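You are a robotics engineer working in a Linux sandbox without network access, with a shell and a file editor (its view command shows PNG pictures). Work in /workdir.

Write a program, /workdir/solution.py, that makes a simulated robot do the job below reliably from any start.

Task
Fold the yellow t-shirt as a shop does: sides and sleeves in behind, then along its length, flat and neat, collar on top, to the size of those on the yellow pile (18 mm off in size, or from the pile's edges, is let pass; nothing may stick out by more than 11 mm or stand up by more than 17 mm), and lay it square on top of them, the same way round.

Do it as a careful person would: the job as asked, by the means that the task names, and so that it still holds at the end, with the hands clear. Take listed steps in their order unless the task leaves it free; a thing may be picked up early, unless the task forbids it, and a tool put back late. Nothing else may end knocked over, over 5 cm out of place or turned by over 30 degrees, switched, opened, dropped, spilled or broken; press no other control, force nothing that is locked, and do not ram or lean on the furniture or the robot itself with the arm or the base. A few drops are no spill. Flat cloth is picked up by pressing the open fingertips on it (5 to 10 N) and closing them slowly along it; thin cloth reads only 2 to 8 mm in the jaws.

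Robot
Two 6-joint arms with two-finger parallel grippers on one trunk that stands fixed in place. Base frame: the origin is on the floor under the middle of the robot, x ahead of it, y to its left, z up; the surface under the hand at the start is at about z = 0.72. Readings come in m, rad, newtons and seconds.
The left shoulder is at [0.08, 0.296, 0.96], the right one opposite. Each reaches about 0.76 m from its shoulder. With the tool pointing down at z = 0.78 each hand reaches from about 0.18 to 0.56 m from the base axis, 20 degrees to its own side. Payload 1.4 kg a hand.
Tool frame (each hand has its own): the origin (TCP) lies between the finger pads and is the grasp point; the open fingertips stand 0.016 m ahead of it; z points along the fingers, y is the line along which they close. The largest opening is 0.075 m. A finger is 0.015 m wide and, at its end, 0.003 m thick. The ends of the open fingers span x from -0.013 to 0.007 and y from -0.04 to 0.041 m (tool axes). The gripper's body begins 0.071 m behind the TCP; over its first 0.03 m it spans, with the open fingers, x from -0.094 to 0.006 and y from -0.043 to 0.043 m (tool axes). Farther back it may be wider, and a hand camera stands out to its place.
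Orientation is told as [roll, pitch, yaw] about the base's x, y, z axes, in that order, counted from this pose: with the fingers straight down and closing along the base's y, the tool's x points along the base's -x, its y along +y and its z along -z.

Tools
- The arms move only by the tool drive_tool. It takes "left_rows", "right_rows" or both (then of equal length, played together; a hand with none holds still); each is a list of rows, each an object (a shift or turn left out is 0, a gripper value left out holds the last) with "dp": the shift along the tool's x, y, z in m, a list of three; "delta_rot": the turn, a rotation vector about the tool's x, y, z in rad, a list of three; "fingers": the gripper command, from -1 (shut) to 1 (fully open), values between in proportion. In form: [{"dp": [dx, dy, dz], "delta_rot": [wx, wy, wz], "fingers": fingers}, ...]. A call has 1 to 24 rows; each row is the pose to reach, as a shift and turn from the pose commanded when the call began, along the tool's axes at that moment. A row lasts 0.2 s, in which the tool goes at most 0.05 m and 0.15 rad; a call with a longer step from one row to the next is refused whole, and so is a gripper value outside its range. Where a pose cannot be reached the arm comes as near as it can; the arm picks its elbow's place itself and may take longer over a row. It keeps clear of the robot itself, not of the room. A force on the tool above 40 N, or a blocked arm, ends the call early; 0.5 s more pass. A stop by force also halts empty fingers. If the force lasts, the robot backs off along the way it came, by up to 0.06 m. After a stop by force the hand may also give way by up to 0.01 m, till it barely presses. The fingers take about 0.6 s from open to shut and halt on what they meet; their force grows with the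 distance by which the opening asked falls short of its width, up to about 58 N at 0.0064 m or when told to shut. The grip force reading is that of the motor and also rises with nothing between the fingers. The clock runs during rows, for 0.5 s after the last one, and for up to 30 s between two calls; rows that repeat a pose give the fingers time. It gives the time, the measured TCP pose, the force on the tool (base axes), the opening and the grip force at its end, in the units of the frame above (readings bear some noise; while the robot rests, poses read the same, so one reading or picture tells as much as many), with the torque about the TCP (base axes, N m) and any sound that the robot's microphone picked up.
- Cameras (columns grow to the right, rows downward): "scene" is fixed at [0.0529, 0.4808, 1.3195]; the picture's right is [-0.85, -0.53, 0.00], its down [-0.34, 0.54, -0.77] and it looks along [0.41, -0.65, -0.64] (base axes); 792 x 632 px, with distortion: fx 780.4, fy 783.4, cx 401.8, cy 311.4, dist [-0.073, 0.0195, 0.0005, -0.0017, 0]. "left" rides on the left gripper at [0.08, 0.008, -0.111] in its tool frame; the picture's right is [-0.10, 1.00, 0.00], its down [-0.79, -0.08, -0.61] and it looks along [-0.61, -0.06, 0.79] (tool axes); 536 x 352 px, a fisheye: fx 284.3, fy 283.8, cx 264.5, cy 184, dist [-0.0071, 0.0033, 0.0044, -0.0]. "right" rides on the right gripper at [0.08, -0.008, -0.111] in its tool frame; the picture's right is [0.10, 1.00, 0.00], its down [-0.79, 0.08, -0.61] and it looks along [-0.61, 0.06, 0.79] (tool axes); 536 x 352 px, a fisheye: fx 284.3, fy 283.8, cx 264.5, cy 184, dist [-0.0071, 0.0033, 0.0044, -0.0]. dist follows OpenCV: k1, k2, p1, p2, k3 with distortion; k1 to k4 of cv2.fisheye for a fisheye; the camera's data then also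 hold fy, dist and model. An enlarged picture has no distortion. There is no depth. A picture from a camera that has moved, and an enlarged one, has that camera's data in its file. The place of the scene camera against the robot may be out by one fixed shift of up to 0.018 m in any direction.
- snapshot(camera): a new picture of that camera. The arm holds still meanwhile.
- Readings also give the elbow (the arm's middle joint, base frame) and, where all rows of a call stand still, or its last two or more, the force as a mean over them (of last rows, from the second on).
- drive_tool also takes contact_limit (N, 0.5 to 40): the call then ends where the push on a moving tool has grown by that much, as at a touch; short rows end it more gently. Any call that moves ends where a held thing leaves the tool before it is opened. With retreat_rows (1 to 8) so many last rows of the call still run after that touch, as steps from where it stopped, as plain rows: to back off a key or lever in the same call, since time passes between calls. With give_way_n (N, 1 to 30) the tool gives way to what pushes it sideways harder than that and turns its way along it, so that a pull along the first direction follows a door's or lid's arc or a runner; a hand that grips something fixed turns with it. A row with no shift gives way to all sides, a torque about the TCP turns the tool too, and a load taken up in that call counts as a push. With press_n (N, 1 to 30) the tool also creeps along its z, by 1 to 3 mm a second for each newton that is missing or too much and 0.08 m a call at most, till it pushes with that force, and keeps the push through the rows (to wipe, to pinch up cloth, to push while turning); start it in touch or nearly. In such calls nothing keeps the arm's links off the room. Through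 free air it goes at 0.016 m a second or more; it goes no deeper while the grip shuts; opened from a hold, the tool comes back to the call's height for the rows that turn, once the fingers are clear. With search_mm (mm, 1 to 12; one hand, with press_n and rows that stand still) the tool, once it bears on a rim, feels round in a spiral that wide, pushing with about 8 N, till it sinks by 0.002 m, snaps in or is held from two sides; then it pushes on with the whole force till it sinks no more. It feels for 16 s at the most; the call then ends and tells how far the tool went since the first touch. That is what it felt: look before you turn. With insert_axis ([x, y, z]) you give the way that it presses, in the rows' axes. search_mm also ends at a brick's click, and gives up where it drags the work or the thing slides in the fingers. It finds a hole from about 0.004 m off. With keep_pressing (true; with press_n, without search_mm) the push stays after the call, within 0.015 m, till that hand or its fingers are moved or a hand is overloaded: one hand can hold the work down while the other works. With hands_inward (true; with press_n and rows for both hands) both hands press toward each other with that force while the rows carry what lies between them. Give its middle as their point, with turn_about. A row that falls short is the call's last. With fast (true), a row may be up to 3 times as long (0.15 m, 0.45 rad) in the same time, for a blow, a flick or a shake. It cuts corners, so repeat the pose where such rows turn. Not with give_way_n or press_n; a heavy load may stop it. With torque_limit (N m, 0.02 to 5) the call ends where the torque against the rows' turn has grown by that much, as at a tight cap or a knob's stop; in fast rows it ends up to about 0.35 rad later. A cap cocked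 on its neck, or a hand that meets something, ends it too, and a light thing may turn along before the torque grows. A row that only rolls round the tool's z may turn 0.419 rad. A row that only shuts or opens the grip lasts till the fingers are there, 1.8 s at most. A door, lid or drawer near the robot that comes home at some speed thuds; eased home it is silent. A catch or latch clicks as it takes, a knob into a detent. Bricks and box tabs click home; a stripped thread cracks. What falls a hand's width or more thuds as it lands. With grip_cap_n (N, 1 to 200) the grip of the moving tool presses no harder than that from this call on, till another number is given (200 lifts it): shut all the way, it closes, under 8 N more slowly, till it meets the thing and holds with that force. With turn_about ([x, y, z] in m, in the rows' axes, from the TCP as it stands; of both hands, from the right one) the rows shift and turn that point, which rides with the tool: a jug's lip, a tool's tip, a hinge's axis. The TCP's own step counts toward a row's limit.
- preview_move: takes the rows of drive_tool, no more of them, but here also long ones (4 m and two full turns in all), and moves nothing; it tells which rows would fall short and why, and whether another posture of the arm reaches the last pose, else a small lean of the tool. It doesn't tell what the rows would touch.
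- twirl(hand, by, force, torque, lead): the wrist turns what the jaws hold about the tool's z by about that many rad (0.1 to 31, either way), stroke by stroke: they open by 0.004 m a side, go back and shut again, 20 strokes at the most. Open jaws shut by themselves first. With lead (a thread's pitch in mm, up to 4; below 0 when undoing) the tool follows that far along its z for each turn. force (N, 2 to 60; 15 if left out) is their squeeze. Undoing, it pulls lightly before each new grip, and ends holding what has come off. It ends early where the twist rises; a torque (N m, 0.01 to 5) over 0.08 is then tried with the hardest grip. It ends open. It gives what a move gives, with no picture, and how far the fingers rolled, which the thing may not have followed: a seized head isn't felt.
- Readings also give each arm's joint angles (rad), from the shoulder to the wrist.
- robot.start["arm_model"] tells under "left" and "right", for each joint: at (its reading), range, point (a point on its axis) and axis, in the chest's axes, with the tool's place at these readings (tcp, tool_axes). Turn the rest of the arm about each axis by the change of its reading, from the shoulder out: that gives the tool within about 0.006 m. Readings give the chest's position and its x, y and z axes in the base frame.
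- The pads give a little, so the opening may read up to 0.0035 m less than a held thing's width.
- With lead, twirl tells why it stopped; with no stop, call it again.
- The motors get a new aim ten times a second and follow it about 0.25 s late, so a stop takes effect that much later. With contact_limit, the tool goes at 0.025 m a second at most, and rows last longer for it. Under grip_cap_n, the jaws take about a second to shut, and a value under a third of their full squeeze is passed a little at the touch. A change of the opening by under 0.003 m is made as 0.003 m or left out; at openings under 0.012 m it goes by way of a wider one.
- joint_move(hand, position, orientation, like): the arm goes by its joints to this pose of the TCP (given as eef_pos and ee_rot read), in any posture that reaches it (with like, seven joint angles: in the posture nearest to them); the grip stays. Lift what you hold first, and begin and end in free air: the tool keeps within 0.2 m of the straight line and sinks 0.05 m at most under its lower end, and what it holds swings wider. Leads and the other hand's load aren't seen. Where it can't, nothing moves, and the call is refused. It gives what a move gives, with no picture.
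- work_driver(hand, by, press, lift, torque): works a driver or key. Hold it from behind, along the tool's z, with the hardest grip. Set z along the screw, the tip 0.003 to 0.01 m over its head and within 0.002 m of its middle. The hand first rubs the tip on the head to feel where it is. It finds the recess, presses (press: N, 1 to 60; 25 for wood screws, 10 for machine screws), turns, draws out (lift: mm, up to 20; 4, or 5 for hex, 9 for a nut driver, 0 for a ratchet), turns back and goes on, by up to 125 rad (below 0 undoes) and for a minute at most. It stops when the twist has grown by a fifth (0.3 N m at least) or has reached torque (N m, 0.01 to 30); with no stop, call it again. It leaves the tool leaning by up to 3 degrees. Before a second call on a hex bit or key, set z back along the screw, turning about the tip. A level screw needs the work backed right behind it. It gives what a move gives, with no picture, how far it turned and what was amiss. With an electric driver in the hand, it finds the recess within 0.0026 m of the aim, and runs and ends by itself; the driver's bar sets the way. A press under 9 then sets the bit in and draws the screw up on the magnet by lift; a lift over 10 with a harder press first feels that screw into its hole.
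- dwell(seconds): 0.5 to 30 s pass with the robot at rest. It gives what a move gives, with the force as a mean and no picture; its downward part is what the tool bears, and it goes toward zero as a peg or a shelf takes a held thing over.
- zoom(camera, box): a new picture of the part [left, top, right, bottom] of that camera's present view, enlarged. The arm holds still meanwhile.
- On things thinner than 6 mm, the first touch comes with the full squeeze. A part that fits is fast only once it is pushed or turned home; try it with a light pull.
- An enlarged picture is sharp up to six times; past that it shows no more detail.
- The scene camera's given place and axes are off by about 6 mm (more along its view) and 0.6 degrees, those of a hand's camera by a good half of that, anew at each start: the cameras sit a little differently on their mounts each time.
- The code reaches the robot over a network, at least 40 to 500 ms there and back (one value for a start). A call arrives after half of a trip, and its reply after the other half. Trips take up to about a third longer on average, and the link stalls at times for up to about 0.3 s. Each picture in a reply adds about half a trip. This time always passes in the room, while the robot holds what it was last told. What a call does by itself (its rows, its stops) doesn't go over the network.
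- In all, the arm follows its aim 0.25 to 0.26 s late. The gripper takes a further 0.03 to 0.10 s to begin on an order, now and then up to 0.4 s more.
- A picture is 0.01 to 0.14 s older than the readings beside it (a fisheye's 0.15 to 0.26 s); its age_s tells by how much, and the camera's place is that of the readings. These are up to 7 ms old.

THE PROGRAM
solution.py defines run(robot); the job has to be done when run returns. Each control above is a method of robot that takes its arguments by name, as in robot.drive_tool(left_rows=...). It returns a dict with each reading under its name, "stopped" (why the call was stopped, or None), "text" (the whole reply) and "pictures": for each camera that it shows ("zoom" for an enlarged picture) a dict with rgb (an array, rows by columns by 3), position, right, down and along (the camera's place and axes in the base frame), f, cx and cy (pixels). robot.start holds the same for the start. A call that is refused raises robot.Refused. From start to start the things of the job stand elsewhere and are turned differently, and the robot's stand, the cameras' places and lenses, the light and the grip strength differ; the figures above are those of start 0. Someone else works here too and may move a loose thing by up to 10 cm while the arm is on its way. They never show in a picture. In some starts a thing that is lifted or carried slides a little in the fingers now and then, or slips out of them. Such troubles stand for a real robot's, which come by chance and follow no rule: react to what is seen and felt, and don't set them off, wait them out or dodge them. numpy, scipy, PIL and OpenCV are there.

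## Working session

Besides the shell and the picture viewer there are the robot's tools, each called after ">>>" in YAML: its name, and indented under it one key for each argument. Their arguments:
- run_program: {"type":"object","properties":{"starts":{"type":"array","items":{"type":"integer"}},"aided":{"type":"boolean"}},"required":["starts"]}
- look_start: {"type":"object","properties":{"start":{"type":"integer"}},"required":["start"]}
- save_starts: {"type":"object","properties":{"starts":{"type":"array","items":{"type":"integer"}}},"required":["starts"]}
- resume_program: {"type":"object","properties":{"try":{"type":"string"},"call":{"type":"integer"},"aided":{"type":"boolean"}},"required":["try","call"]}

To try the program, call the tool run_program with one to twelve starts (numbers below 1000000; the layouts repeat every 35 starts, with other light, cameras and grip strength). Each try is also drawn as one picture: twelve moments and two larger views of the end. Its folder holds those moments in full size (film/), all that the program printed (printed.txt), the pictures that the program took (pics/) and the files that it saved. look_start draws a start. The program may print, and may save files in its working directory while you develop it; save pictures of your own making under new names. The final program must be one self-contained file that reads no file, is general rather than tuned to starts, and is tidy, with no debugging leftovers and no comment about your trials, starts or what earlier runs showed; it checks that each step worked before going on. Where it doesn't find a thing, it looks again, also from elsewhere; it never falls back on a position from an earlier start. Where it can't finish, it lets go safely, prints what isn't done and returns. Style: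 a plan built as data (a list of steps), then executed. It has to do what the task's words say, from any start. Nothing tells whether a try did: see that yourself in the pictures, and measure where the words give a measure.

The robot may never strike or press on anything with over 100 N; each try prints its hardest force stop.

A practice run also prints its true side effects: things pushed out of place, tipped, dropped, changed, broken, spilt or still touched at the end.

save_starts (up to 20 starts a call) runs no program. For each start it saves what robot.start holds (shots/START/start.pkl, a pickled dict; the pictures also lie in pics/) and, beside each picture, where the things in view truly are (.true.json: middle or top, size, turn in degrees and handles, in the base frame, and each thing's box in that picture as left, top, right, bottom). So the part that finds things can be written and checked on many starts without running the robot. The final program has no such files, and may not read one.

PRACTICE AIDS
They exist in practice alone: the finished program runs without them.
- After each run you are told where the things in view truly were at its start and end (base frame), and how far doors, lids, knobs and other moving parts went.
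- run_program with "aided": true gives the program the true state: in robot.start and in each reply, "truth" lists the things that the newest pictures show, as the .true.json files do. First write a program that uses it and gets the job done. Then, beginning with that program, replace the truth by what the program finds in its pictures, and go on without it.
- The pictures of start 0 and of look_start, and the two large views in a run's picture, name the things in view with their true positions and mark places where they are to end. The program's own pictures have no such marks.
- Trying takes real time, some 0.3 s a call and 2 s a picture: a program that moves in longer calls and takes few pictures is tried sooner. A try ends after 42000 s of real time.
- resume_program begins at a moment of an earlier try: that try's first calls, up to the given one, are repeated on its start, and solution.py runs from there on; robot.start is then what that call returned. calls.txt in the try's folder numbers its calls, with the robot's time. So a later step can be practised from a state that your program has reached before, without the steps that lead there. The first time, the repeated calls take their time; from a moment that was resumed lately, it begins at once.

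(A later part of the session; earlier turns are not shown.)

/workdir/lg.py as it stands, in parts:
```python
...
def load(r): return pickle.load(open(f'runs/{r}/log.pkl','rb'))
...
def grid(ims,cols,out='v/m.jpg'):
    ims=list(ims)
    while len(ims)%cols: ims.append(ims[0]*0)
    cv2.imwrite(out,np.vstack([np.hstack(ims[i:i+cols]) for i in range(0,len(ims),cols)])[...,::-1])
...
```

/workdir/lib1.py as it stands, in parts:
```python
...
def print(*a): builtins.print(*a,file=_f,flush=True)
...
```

```bash
cd /workdir && cat build.py mk9.py src/z_dev.py src/x_extra.py src/x_ghost.py r7.py r8.py
```

```text
from cam import truth
PARTS=['a_geom','b_vision','c_shapes','d_move','e_job']
def source(): return ''.join(open(f'/workdir/src/{p}.py').read().rstrip('\n')+'\n' for p in PARTS)
def build(V=None,extra='',out='solution.py'):
    s=source()
    if V is not None:
        K={}
        for k,v in V.items():
            if k is None: K[None]=v; continue
            c=[x for x in truth(k%35) if 'neck' in x][0]['centre']; K[round(c[0],3),round(c[1],3)]=v
        assert len(K)==len(V)
        s+=open('/workdir/src/z_dev.py').read()+'VAR='+repr(K)+'\n'+extra
    open('/workdir/'+out,'w').write(s)
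if __name__=='__main__': build()
from build import *
import sys
LAYS=dict(place=[(0.145,0.29,45),(0.14,0.235,42),(0.01,0.125,33),(-0.06,0.055,26)],
          edge=[(0.19,0.27,45),(0.18,0.195,42),(0.10,0.125,35),(0.0,0.06,28)],
          drag=[(0.25,0.26,45),(0.235,0.185,42),(0.13,0.085,33),(0.02,0.04,27)])
S=[5,3,4,26,7,13,16,30,9,29,34,8]; V={}
for i,s in enumerate(S):
    span=[.12,.16][i//3%2]; f,o=[(12,.05),(20,.06)][i//6]
    V[s]=dict(LAY=list(LAYS.values())[i%3],FOLD_SPAN=span,FOLD_TILTS=(32,28) if span<.14 else (25,20),FOLD_FORCE=f,FOLD_OPENING=o)
build(V,open('src/x_ghost.py' if sys.argv[1:] else 'src/x_extra.py').read()); print(list(V))


# ================================================================ development only
import builtins, inspect, pickle, time, traceback
_LOG, _TXT, _T0 = [], open('log.txt', 'w'), time.time()
def note(*a): builtins.print(*a, file=_TXT, flush=True)
def _where():
    f, names = inspect.currentframe(), []
    while f:
        if f.f_code.co_name in ('carry_out', 'run', '_run'): break
        names.append(f.f_code.co_name); f = f.f_back
    return '/'.join(n for n in reversed(names) if n not in ('_where', 'drive_tool', 'snapshot', 'drive', '<listcomp>', '<dictcomp>', '_rec', '_fit', 'dwell', 'check'))
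_JOB = []
class Spy:
    def __init__(s, robot): s.r, s.start, s.Refused, s.last = robot, robot.start, robot.Refused, robot.start; _LOG.append({**robot.start, 'tag': 'start'})
    def _rec(s, r, kind, **k): _LOG.append({**s.last, **r, 'tag': kind + _where(), **k}); return r
    def drive_tool(s, **a):
        r = s.last = s._rec(s.r.drive_tool(**a), '', args=a); n = len(a.get('left_rows') or a.get('right_rows'))
        note(len(_LOG) - 1, _LOG[-1]['tag'], n, f"t={r['clock']:.1f} real={time.time()-_T0:.0f}", r['stopped'] or '')
        for h in HANDS:
            if h + '_rows' in a and _JOB:
                arm = _JOB[0].hands.arms[h]; arm.read(r); _LOG[-1][h + '_tip'] = arm.tip(); _LOG[-1][h + '_aim'] = arm.pose
                note('     ', h[0], np.round(arm.tip(), 4), 'off', np.round((arm.tip() - arm.pose[:3]) * 1e3, 1), 'F', r[h + '_force'], r[h + '_opening'])
        for l in r['text'].split('\n'):
            if 'reach' in l or 'sound' in l or 'left the' in l or 'leant' in l: note('    >>', l)
        return r
    def dwell(s, **a): r = s.last = s._rec(s.r.dwell(**a), 'dwell '); return r
    def snapshot(s, camera): return s._rec(s.r.snapshot(camera=camera), 'snap ')
_fit0 = fit
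def fit(pictures, guess, *a, **k):
    t0 = time.process_time(); t = _fit0(pictures, guess, *a, **k); name = next(n for n, v in globals().items() if v is t.shape)
    _LOG[-1].setdefault('fits', []).append(dict(shape=name, place=t.place, heading=t.heading, warp=t.warp, n=t.edge_count, agree=t.agreement, errors=[(p.arm.hand, p.error) for p in pictures]))
    note('  FIT', len(_LOG) - 1, name, np.round(t.place, 4), round(t.heading, 1), np.round(t.warp.ravel() * 1e3).astype(int), t.edge_count, round(t.agreement, 2), f'cpu {time.process_time()-t0:.2f}')
    return t
def mark(job, name, cams=('scene',)):
    T = []
    for c in cams: T += job.hands.robot.snapshot(camera=c).get('truth') or []; _LOG[-1]['mark'] = name
    sh = next((t for t in T if 'neck' in t), None); pl = sorted({str(t): t for t in T if t['name'].startswith('folded')}.values(), key=lambda t: t['centre'][2])
    if T: note('TRUTH', name, repr((sh, [(t['centre'], t['yaw'] + 90) for t in pl])))
_J0 = Job.__init__
def _init(s, robot): _J0(s, robot); _JOB.append(s)
Job.__init__ = _init
_T1 = Trouble.__init__
def _ti(s, *a): _T1(s, *a); note('TROUBLE', *a)
Trouble.__init__ = _ti
def _marked(step):
    def check(job):
        try: step.check(job)
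        finally: mark(job, step.action.__name__)
    return step._replace(check=check)
_run = run
def run(robot):
    global PLAN
    key = next((tuple(np.round(t['centre'][:2], 3)) for t in robot.start.get('truth') or [] if 'neck' in t), None)
    v = VAR.get(key, VAR.get(None, {})); note('VAR', v); globals().update(v)
    if 'EXTRA' in globals(): EXTRA()
    PLAN = [_marked(s) for s in PLAN]
    try: _run(Spy(robot))
    except Exception: builtins.print(traceback.format_exc()[-600:]); note(traceback.format_exc())
    finally: pickle.dump(_LOG, open('log.pkl', 'wb'))
def EXTRA():
    d0 = Spy.drive_tool
    def drive_tool(s, **a):
        r = d0(s, **a); tag = _LOG[-1]['tag']
        if any(k in tag for k in globals().get('SCENE_AFTER', ())): s.snapshot('scene')
        return r
    Spy.drive_tool = drive_tool
SCENE_AFTER = ('carry', 'release', 'push_pile/follow')
def EXTRA():
    global fit, search
    real = [True]; f0, s0, l0 = fit, search, Hands.look
    def fit(p, g, *a, **k):
        if real[0]: return f0(p, g, *a, **k)
        g.edge_count, g.agreement = 300, 1.; return g
    def search(p, shape, area, hs): return s0(p, shape, area, hs) if real[0] else Thing(shape, [(area[0]+area[1])/2, (area[2]+area[3])/2], np.mean(hs))
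    Hands.look = lambda s, hands=HANDS: l0(s, hands) if real[0] else []
    def seen(job): pile_is_seen(job); real[0] = False
    PLAN[0] = PLAN[0]._replace(check=seen)
    Hands.check_hold = lambda s: None
    Hands.press = lambda s, poses, force, opening: s.move(poses, opening)
    Hands.pinch = lambda s, poses, opening, *a: s.move(poses, 0.004)
    globals()['mark'] = lambda *a: None
    w0 = Hands.follow
    def follow(s, paths, opening=None, **o):
        paths = {h: np.atleast_2d(p).copy() for h, p in paths.items()}; rows = {}
        if min(p[:, 2].min() for p in paths.values()) < .83:
            for h, p in paths.items():
                arm = s.arms[h]; rows[h + '_rows'] = [{'dp': (arm.rotation.T @ (q - arm.tcp)).tolist(), 'delta_rot': rotvec(arm.rotation.T @ R).tolist()} for q, R in arm.aims(p[-24:])]
            try: t = s.robot.r.preview_move(**rows)['text'].replace('\n', ' ')
            except s.robot.Refused as e: t = 'REF ' + str(e)
            note('PREV', _where(), t)
        for p in paths.values(): p[:, 2] = np.maximum(p[:, 2], np.where(p[:, 1] < -.24, .81, .757))
        try: w0(s, paths, opening)
        except Trouble: pass
    Hands.follow = follow
"""python r7.py RUN : numbers and top views of the packet as laid"""
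from r4 import *
ims=[]
for r in runs(sys.argv[1],sys.argv[2:]):
    L=load(r); v=eval(open(f'runs/{r}/log.txt').readline()[4:]); T=truths(r)
    P=[d for d in L if d['tag']=='fold_onto_pile/take/pinch']
    print(r[9:],{k[-5:]:(x[0][0] if k=='LAY' else x) for k,x in v.items() if k!='FOLD_TILTS'},'jaws',[(round(d['left_opening']*1e3,1),round(d['right_opening']*1e3,1)) for d in P],[l.strip()[8:60] for l in open(f'runs/{r}/log.txt') if l.startswith('TROUBLE')][:3])
    for k,t,pl in T:
        if t and k=='turn_strip':
            nk=np.array(t['neck'][:2]); c=np.array(t['own_corners'])[:2,:2].mean(0); h=bearing(nk-c); o=nk-unit(h)*.2435
            print('    strip',f(order(loc(t['corners'],o,h))),'own',f(loc(t['own_corners'],o,h)),t['top_z'])
        if t and pl and k=='fold_onto_pile':
            o,h=np.array(pl[-1][0][:2]),pl[-1][1]
            print('    laid ',f(order(loc(t['corners'],o,h))),'own',f(loc(t['own_corners']+[t['neck']],o,h),.782),t['top_z'],t['lies_open'],'pile',[int(x*1e3) for x in loc([p[0] for p in pl],o,h)[:2,0]],round(h))
            I=fits(L,'shirt_is_on_pile')
            if I:
                P,F=fitpics(L,I[0]); im=u8(topview(P[0],F['place'],F['heading'],.795,.168,.168,.0012))[:280,:280]; cv2.rectangle(im,(140-89,140-102),(140+89,140+102),(0,0,255),1); ims.append(lab(im,f"{r[9:]} {t['top_z']}"))
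grid(ims,6)
"""python r8.py RUN step starts : the shirt's own corners in the hands' frame at each picture of a step"""
from r4 import *
for r in runs(sys.argv[1],sys.argv[3:]):
    L=load(r); print(r[9:]); l=rt=None; last=None
    for i,d in enumerate(L):
        l=d.get('left_tip',l); rt=d.get('right_tip',rt)
        t=next((x for x in d.get('truth') or [] if 'neck' in x),None)
        if t and d['tag'].startswith('snap') and sys.argv[2] in d['tag']+L[i-1]['tag'] and 'own_corners' in t:
            o=(l+rt)/2; h=bearing(l-rt)-90; s=f(loc(t['own_corners']+[t['neck']],o[:2],h),o[2])
            if s!=last: print('  %3d %5.1f'%(i,d['clock']),'z%4d dz%3d'%((o[2]-.72)*1e3,(l[2]-rt[2])*1e3),s)
            last=s
```

```bash
cd /workdir && python r7.py 019 2>&1 | cut -c1-260; cat r4.py r5.py
```

```text
3 {'LAY': 0.19, '_SPAN': 0.12, 'FORCE': 12, 'ENING': 0.05} jaws [(7.3, 6.7)] []
    strip (-219  -56) ( 237  -91) ( 237   92) (-225   90) own (-221   13) (-211  -13) ( 140   38) ( 157  -58) 0.752
    laid  ( -89  -76) ( 126  -95) (  93  143) (-118   92) own ( 105   84   7) ( 124  -10   7) (  87   33   5) (  90    7  19) ( 124   34  -4) 0.814 0.29 pile [12, 18] 5
4 {'LAY': 0.25, '_SPAN': 0.12, 'FORCE': 12, 'ENING': 0.05} jaws [(7.5, 7.1)] []
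    strip (-217  -89) ( 243  -92) ( 230   92) (-230   65) own (-227   11) (-219  -11) ( 137   48) ( 152  -76) 0.751
    laid  ( -70  -69) ( 152 -104) ( 144  126) ( -77   99) own ( 138   72  -4) ( 151  -37 -16) ( 118   27   3) ( 113  -23  14) ( 152    7 -20) 0.815 0.28 pile [28, 33] -16
5 {'LAY': 0.145, '_SPAN': 0.12, 'FORCE': 12, 'ENING': 0.05} jaws [(7.0, 6.3)] []
    strip (-223  -94) ( 250  -74) ( 234   93) (-227   84) own (-232    7) (-231   -7) ( 129   77) ( 151  -65) 0.745
    laid  (-109  -68) ( 120 -105) ( 117  116) ( -96   89) own ( 127   66   8) ( 127  -40   0) (  64   43   6) (  97  -22  12) ( 128  -25   4) 0.819 0.27 pile [4, 10] -17
7 {'LAY': 0.19, '_SPAN': 0.16, 'FORCE': 12, 'ENING': 0.05} jaws [(6.7, 7.0)] []
    strip (-220  -95) ( 246  -83) ( 233   92) (-230   90) own (-232   17) (-228  -17) ( 132   54) ( 149  -73) 0.744
    laid  (-112  -79) ( 112 -123) ( 104  128) ( -93   87) own ( 122   53  12) ( 117  -42   9) (  90    5   9) ( 112   21   8) ( 129  -23   7) 0.819 0.3 pile [8, 13] -5
8 {'LAY': 0.25, '_SPAN': 0.16, 'FORCE': 20, 'ENING': 0.06} jaws [(5.6, 5.0)] []
    strip (-228  -88) ( 262  -55) ( 231   99) (-229   84) own (-231   17) (-231  -17) ( 122   40) ( 151  -55) 0.744
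    laid  (   0  -94) ( 203 -122) ( 193  123) (   1   81) own ( 204   55 -55) ( 206  -72 -54) ( 167   -8 -43) ( 174   -5 -47) ( 210  -17 -60) 0.814 0.27 pile [47, 31] -14
9 {'LAY': 0.25, '_SPAN': 0.12, 'FORCE': 20, 'ENING': 0.06} jaws [(30.2, 29.0), (8.0, 8.3)] ['a move was stopped: stopped in row 1 (right hand): t', 'the pile is not back in its place']
    strip (-228 -101) ( 242  -91) ( 228   97) (-232   81) own (-235   13) (-229  -13) ( 138   64) ( 148  -49) 0.744
    laid  (  -2  -86) ( 187 -135) ( 194   97) (  -2   72) own ( 168   66 -60) ( 171  -43 -59) ( 159   19 -48) ( 160  -41 -26) ( 205  -22 -60) 0.819 0.26 pile [37, 24] 20
13 {'LAY': 0.25, '_SPAN': 0.16, 'FORCE': 12, 'ENING': 0.05} jaws [(7.9, 5.5)] []
    strip (-228 -101) ( 244  -82) ( 230   99) (-231   87) own (-233   13) (-232  -13) ( 133   55) ( 152  -62) 0.74
    laid  (  -9 -100) ( 216 -120) ( 205   94) (   6   82) own ( 202   29 -51) ( 199  -39 -39) ( 173   18 -16) ( 178  -52  -7) ( 208  -38 -49) 0.812 0.25 pile [67, 60] -9
16 {'LAY': 0.145, '_SPAN': 0.12, 'FORCE': 20, 'ENING': 0.06} jaws [(4.5, 5.1)] ['a move was stopped: stopped in row 13 (right hand): ']
    strip (-223  -73) ( 244  -52) ( 219   90) (-244   84) own (-231    8) (-179   -8) ( 122   64) ( 138  -12) 0.759
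    laid  (-117  -80) ( 112 -104) ( 117  107) ( -97   98) own (  68  -32   4) (  66  -25   9) (  79   16  14) (  56  -28  18) ( 155    8 -10) 0.829 0.29 pile [4, 10] -9
26 {'LAY': 0.145, '_SPAN': 0.16, 'FORCE': 12, 'ENING': 0.05} jaws [(4.8, 6.1)] []
    strip (-224  -91) ( 262  -55) ( 231  101) (-227   86) own (-226   12) (-233  -12) ( 122   69) ( 154  -43) 0.744
    laid  ( -98  -84) ( 120 -120) ( 107  126) ( -99   84) own ( 122   57   8) ( 131  -99 -15) (  88   25   7) ( 100    4  12) ( 129   -8   1) 0.818 0.29 pile [8, 13] 9
29 {'LAY': 0.145, '_SPAN': 0.16, 'FORCE': 20, 'ENING': 0.06} jaws [(3.9, 4.7)] []
    strip (-204  -72) ( 255  -54) ( 221   97) (-232   84) own (-226   15) (-172  -15) ( 140   42) ( 144  -65) 0.756
    laid  (-116  -96) ( 104 -121) ( 117  110) (-110   98) own (  73   19   2) (  72  -74   1) (  79  -29   8) (  63  -26  22) ( 149   12  -7) 0.83 0.33 pile [7, 13] 5
30 {'LAY': 0.19, '_SPAN': 0.12, 'FORCE': 20, 'ENING': 0.06} jaws [(28.8, 28.5), (8.7, 7.7)] ['a move was stopped: stopped in row 1 (right hand): t']
    strip (-224  -84) ( 241  -94) ( 232   92) (-231   73) own (-230    7) (-222   -7) ( 127   37) ( 150  -66) 0.752
    laid  (-119  -63) ( 109 -114) ( 118  103) (-111   84) own (  89   69   4) (  90  -27   6) (  51   41   5) (  73  -37  16) ( 126   -9  -5) 0.827 0.28 pile [5, 10] -6
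34 {'LAY': 0.19, '_SPAN': 0.16, 'FORCE': 20, 'ENING': 0.06} jaws [(6.4, 4.4)] []
    strip (-230  -83) ( 234 -109) ( 233   92) (-230   82) own (-231   12) (-221  -12) ( 151   39) ( 148  -64) 0.744
    laid  (-104  -77) ( 111 -122) ( 119  120) (-102  103) own ( 124   67  10) ( 113  -21  10) ( 101    0   7) (  89   12  14) ( 130   20  -2) 0.813 0.31 pile [19, 26] -18
"""python r4.py RUN tag,tag,... [starts] : merged top views at the first fit with that tag"""
from r2 import *
def merged(P,place,hd,z,ur,vr,res):
    V=[topview(p,place,hd,z,ur,vr,res) for p in P]; M=[(v.min(2)>.08)*(v.max(2)>.3)*1.+1e-3 for v in V]
    return u8(sum(v*m[...,None] for v,m in zip(V,M))/sum(M)[...,None])
def runs(n,only=None):
    R=sorted((r[5:] for r in glob.glob(f'runs/{n}_*')),key=lambda r:int(r.split('start')[1]))
    return [r for r in R if not only or r.split('start')[1] in only]
if __name__=='__main__':
  ims=[]; tags=sys.argv[2].split(',')
  for tag in tags:
   for r in runs(sys.argv[1],sys.argv[3:]):
    L=load(r); I=fits(L,tag); im=np.zeros((280,270,3),np.uint8)
    if I:
        P,F=fitpics(L,I[0]); im=merged(P,F['place'],F['heading'],.727,.28,.27,.002)[:280,:270]; lab(im,f"{r[9:]} {F['agree']:.2f}")
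    ims.append(im)
  grid(ims,6)
"""python r5.py RUN tag box scale cols starts : scene pictures after calls whose tag contains tag"""
from r4 import *
x0,y0,x1,y1=eval(sys.argv[3]); k=float(sys.argv[4]); ims=[]
for r in runs(sys.argv[1],sys.argv[6:]):
    L=load(r)
    for i,d in enumerate(L):
        if d['tag'].startswith('snap') and 'scene' in d['pictures'] and any((t in L[i-1]['tag'] and not d.get('mark')) or t=='@'+d.get('mark','') for t in sys.argv[2].split(',')):
            ims.append(lab(cv2.resize(d['pictures']['scene']['rgb'][y0:y1,x0:x1],None,fx=k,fy=k,interpolation=cv2.INTER_AREA),f'{r[9:]} {i}'))
grid(ims,int(sys.argv[5]))
```

View /workdir/v/m.jpg

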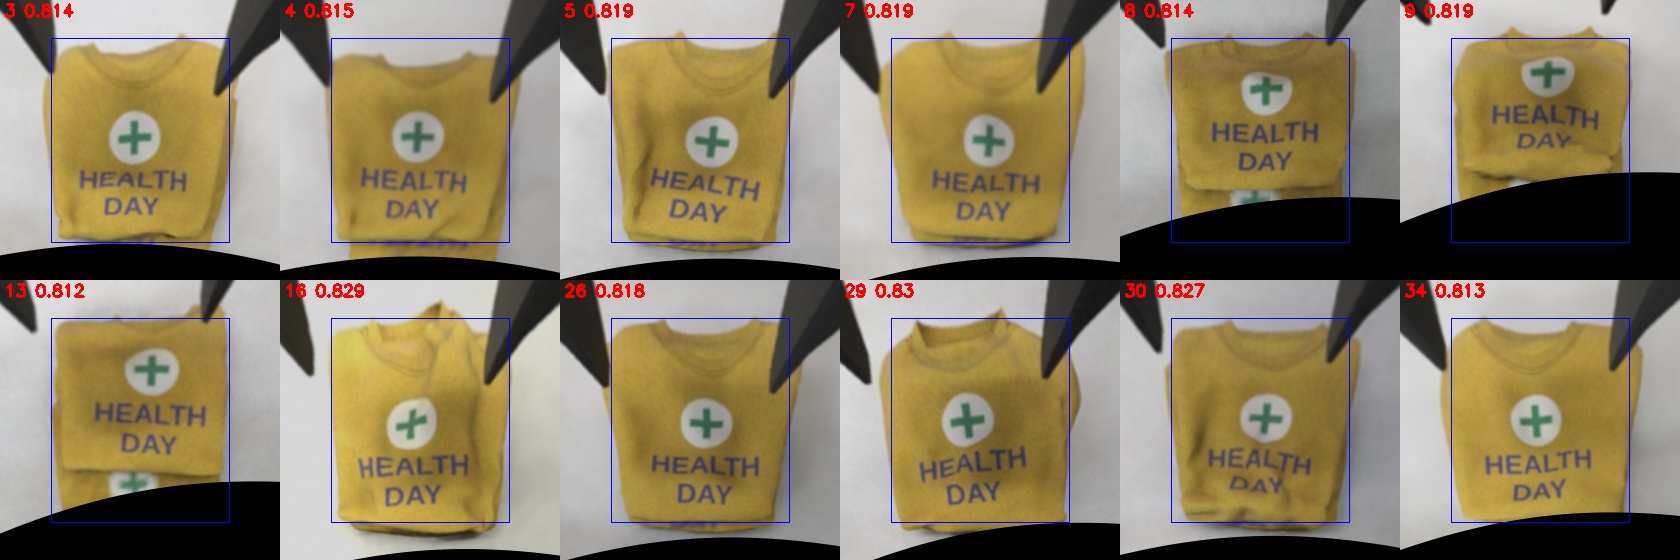

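View /workdir/start0/pics/000_scene.png

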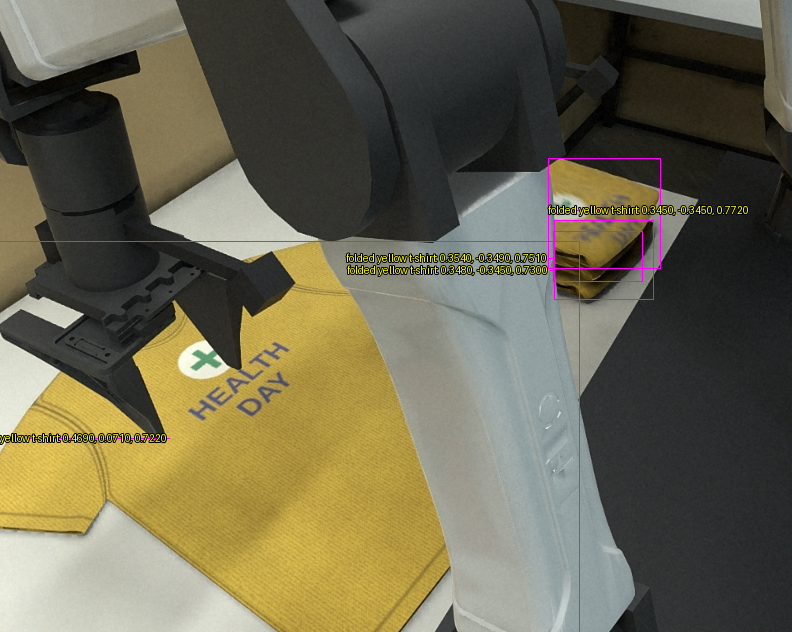

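```bash
cd /workdir && python - <<'E'
from r4 import *
r='019_start26'; L=load(r)
for i,d in enumerate(L):
    if 'fold_onto' in d['tag'] or (i and 'fold_onto' in L[i-1]['tag']): print(i,d['tag'],round(d['clock'],1),list(d.get('pictures',{})) if d['tag'].startswith('snap') else '')
E
python r5.py 019 fold_onto_pile/carry "(250,0,792,420)" 0.75 4 26 5 7
```

```text
64 fold_onto_pile/take/move/follow 120.3 
65 snap fold_onto_pile/take/look_again/look 120.3 ['left']
66 snap fold_onto_pile/take/look_again/look 120.3 ['right']
67 fold_onto_pile/take/move/follow 124.0 
68 snap fold_onto_pile/take/look_again/look 124.0 ['left']
69 snap fold_onto_pile/take/look_again/look 124.0 ['right']
70 fold_onto_pile/take/pinch/press/move/follow 126.9 
71 fold_onto_pile/take/pinch/press 128.7 
72 fold_onto_pile/take/pinch 135.6 
73 fold_onto_pile/carry/carry/follow 137.4 
74 snap fold_onto_pile/carry/carry/follow 137.4 ['scene']
75 fold_onto_pile/carry/carry/follow 142.8 
76 snap fold_onto_pile/carry/carry/follow 142.8 ['scene']
77 snap fold_onto_pile/look_again/look 142.8 ['left']
78 snap fold_onto_pile/look_again/look 142.8 ['right']
79 fold_onto_pile/carry/carry/follow 147.7 
80 snap fold_onto_pile/carry/carry/follow 147.7 ['scene']
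81 snap fold_onto_pile/look_again/look 147.7 ['left']
82 snap fold_onto_pile/look_again/look 147.7 ['right']
83 fold_onto_pile/carry/carry/follow 152.5 
84 snap fold_onto_pile/carry/carry/follow 152.5 ['scene']
85 fold_onto_pile/release/follow 155.1 
86 snap fold_onto_pile/release/follow 155.1 ['scene']
87 fold_onto_pile/move/follow 160.3 
88 shirt_is_on_pile/find_pile/find/move/follow 162.7 
```

View /workdir/v/m.jpg

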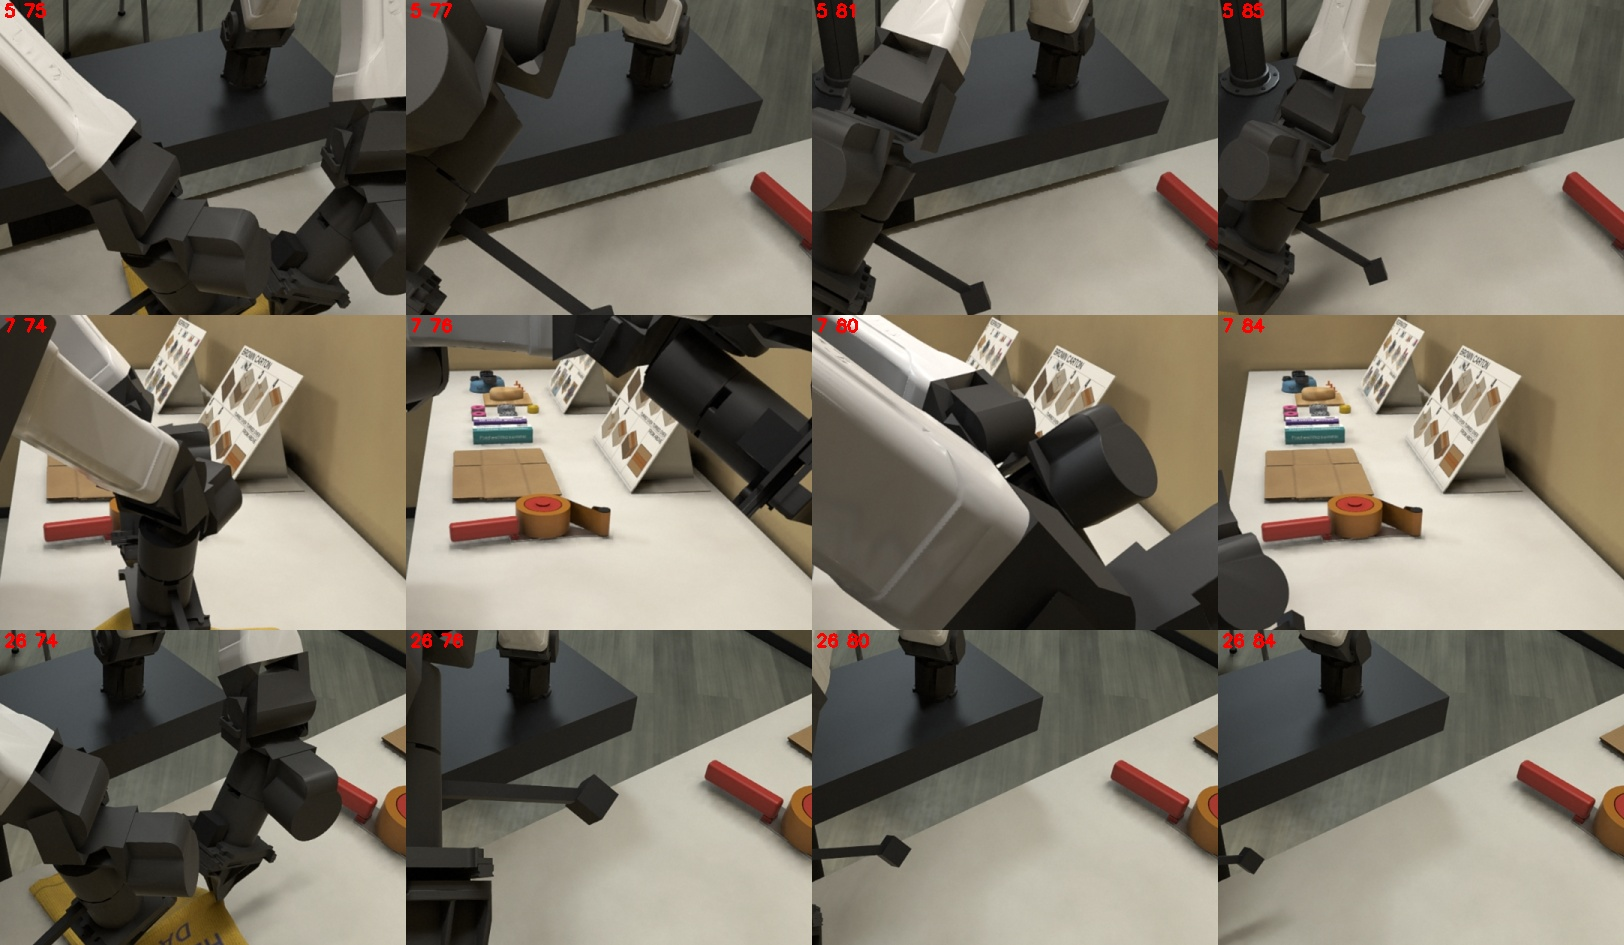

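```bash
cd /workdir && python - <<'E'
from r4 import *
ims=[]
for r in ['019_start26','019_start5','019_start7','019_start34']:
    L=load(r)
    for i,d in enumerate(L):
        if d['tag']=='snap fold_onto_pile/look_again/look':
            for k,p in d['pictures'].items(): ims.append(lab(cv2.resize(p['rgb'],None,fx=.78,fy=.78,interpolation=cv2.INTER_AREA),f'{r[9:]} {i} {k}'))
grid(ims,4)
E
ls runs/019_start26 runs/019_start26/film; python r8.py 019 fold_onto 26 5 7 34
```

```text
runs/019_start26:
calls.txt
film
film.png
log.pkl
log.txt
pics
printed.txt
solution.py

runs/019_start26/film:
00_0s.png
01_21s.png
02_41s.png
03_57s.png
04_68s.png
05_81s.png
06_103s.png
07_121s.png
08_138s.png
09_153s.png
10_178s.png
11_188s.png
5
   66 106.0 z 154 dz -1 (-228   22 -152) (-227    7 -152) ( 135   77 -153) ( 152  -66 -149) ( 246   -4 -152)
   69 108.6 z  53 dz  1 (-221   13 -51) (-220   -1 -51) ( 142   68 -52) ( 159  -75 -48) ( 253  -13 -51)
   75 120.0 z  74 dz  2 (-179   22 -72) (-179    2 -73) ( 113   65 -73) ( 118  -84 -69) ( 216  -27 -72)
   77 125.3 z 346 dz -3 (   0   39 -244) (  21  -44 -238) (  10   23 -171) (  34  -37 -198) (  46  -49 -227)
   78 125.3 z 346 dz -3 (   2   38 -244) (  18  -45 -238) (   9   22 -171) (  32  -39 -198) (  46  -50 -227)
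   79 125.3 z 346 dz -3 (   0   38 -244) (  20  -46 -238) (   9   22 -171) (  33  -38 -198) (  48  -49 -226)
   81 128.7 z 182 dz -2 ( 142   50 -177) ( 137  -47 -172) ( 116   28 -120) ( 144  -35 -137) ( 158  -40 -168)
   82 128.7 z 182 dz -2 ( 142   50 -176) ( 137  -47 -172) ( 116   28 -120) ( 144  -35 -137) ( 158  -40 -168)
   85 132.1 z  86 dz  5 ( 226   67 -16) ( 230  -39 -23) ( 165   43 -18) ( 200  -21 -12) ( 229  -24 -19)
   87 134.0 z 137 dz  0 ( 246   58 -68) ( 248  -48 -75) ( 184   35 -69) ( 218  -30 -63) ( 248  -33 -71)
7
   65  99.4 z 154 dz -2 (-241   17 -153) (-238  -17 -153) ( 125   36 -153) ( 136  -91 -149) ( 233  -22 -152)
   68 101.8 z  52 dz  0 (-231    5 -51) (-227  -29 -51) ( 133   42 -51) ( 151  -84 -47) ( 244  -10 -50)
   74 112.8 z  74 dz  6 (-192   23 -72) (-192  -11 -73) (  98   46 -73) ( 105  -84 -69) ( 203  -17 -72)
   76 117.8 z 330 dz -7 (   0   47 -241) (  14  -48 -227) (   2   -2 -182) (  19    6 -204) (  33  -27 -224)
   77 117.8 z 330 dz -7 (  -3   45 -241) (   9  -47 -227) (  -2   -3 -182) (  13    5 -204) (  27  -27 -224)
   78 117.8 z 330 dz -7 (  -7   41 -244) (   8  -53 -227) (  -4   -5 -183) (  12    2 -207) (  24  -34 -225)
   80 120.9 z 181 dz  0 (  67   55 -179) (  69  -44 -177) (  38    1 -166) (  67   24 -180) ( 102  -18 -179)
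   84 124.1 z  80 dz  0 ( 214   54  -6) ( 213  -42  -9) ( 184    4  -8) ( 205   21  -9) ( 224  -23 -11)
   86 125.9 z 138 dz  0 ( 232   58 -64) ( 233  -38 -67) ( 204    8 -67) ( 224   26 -68) ( 244  -18 -69)
26
   65 120.3 z 154 dz  0 (-223   25 -152) (-231    1 -152) ( 127   63 -153) ( 154  -50 -149) ( 245  -12 -152)
   68 124.0 z  52 dz  0 (-219   14 -50) (-226  -10 -50) ( 131   57 -51) ( 159  -56 -47) ( 250  -16 -50)
   74 137.4 z  75 dz  3 (-172   36 -73) (-185    3 -73) (  98   62 -74) ( 127  -54 -69) ( 216  -12 -73)
   76 142.8 z 347 dz -5 (  13   51 -238) (  15  -90 -256) (   5   18 -198) (  28    0 -205) (  48  -17 -234)
   77 142.8 z 347 dz -5 (  13   51 -238) (  15  -90 -256) (   6   18 -198) (  29    0 -205) (  49  -17 -234)
   80 147.7 z 182 dz  0 ( 156   55 -165) ( 124  -93 -180) ( 133   22 -135) ( 148    2 -141) ( 162   -9 -171)
   84 152.5 z  86 dz  4 ( 225   61 -16) ( 236  -95 -37) ( 192   28 -17) ( 204    7 -11) ( 233   -5 -22)
   86 155.1 z 139 dz -1 ( 244   62 -69) ( 258  -94 -92) ( 211   29 -70) ( 224    8 -65) ( 253   -3 -76)
34
   66 101.8 z 154 dz  0 (-238   23 -152) (-228   -1 -152) ( 144   54 -153) ( 142  -49 -145) ( 236   14 -152)
   69 104.2 z  52 dz  0 (-246   16 -50) (-235   -7 -50) ( 135   54 -51) ( 135  -49 -43) ( 228   17 -50)
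   75 111.6 z  71 dz  6 (-192   39 -69) (-187    3 -70) ( 101   59 -70) (  93  -48 -61) ( 189   14 -69)
   77 116.9 z 326 dz -2 (   0   50 -209) (   0  -23 -203) (   0   -4 -179) (   6   -8 -156) (  20   16 -208)
   78 116.9 z 326 dz -2 ( -10   52 -209) (  -9  -23 -203) (  -5   -3 -179) (   0   -7 -156) (  12   16 -208)
   79 116.9 z 326 dz -2 ( -14   50 -209) ( -14  -24 -203) (  -9   -4 -180) (  -2   -8 -156) (   8   16 -209)
   81 120.1 z 184 dz  1 (  44   65 -182) (  31  -26 -179) (  20   -7 -177) (  25    2 -165) (  72   10 -182)
   85 123.3 z  77 dz -1 ( 192   62  -5) ( 183  -26  -5) ( 171   -6  -8) ( 159    6  -1) ( 199   15 -17)
   87 125.1 z 140 dz -2 ( 207   61 -68) ( 198  -27 -68) ( 186   -7 -71) ( 174    5 -64) ( 214   13 -80)
```

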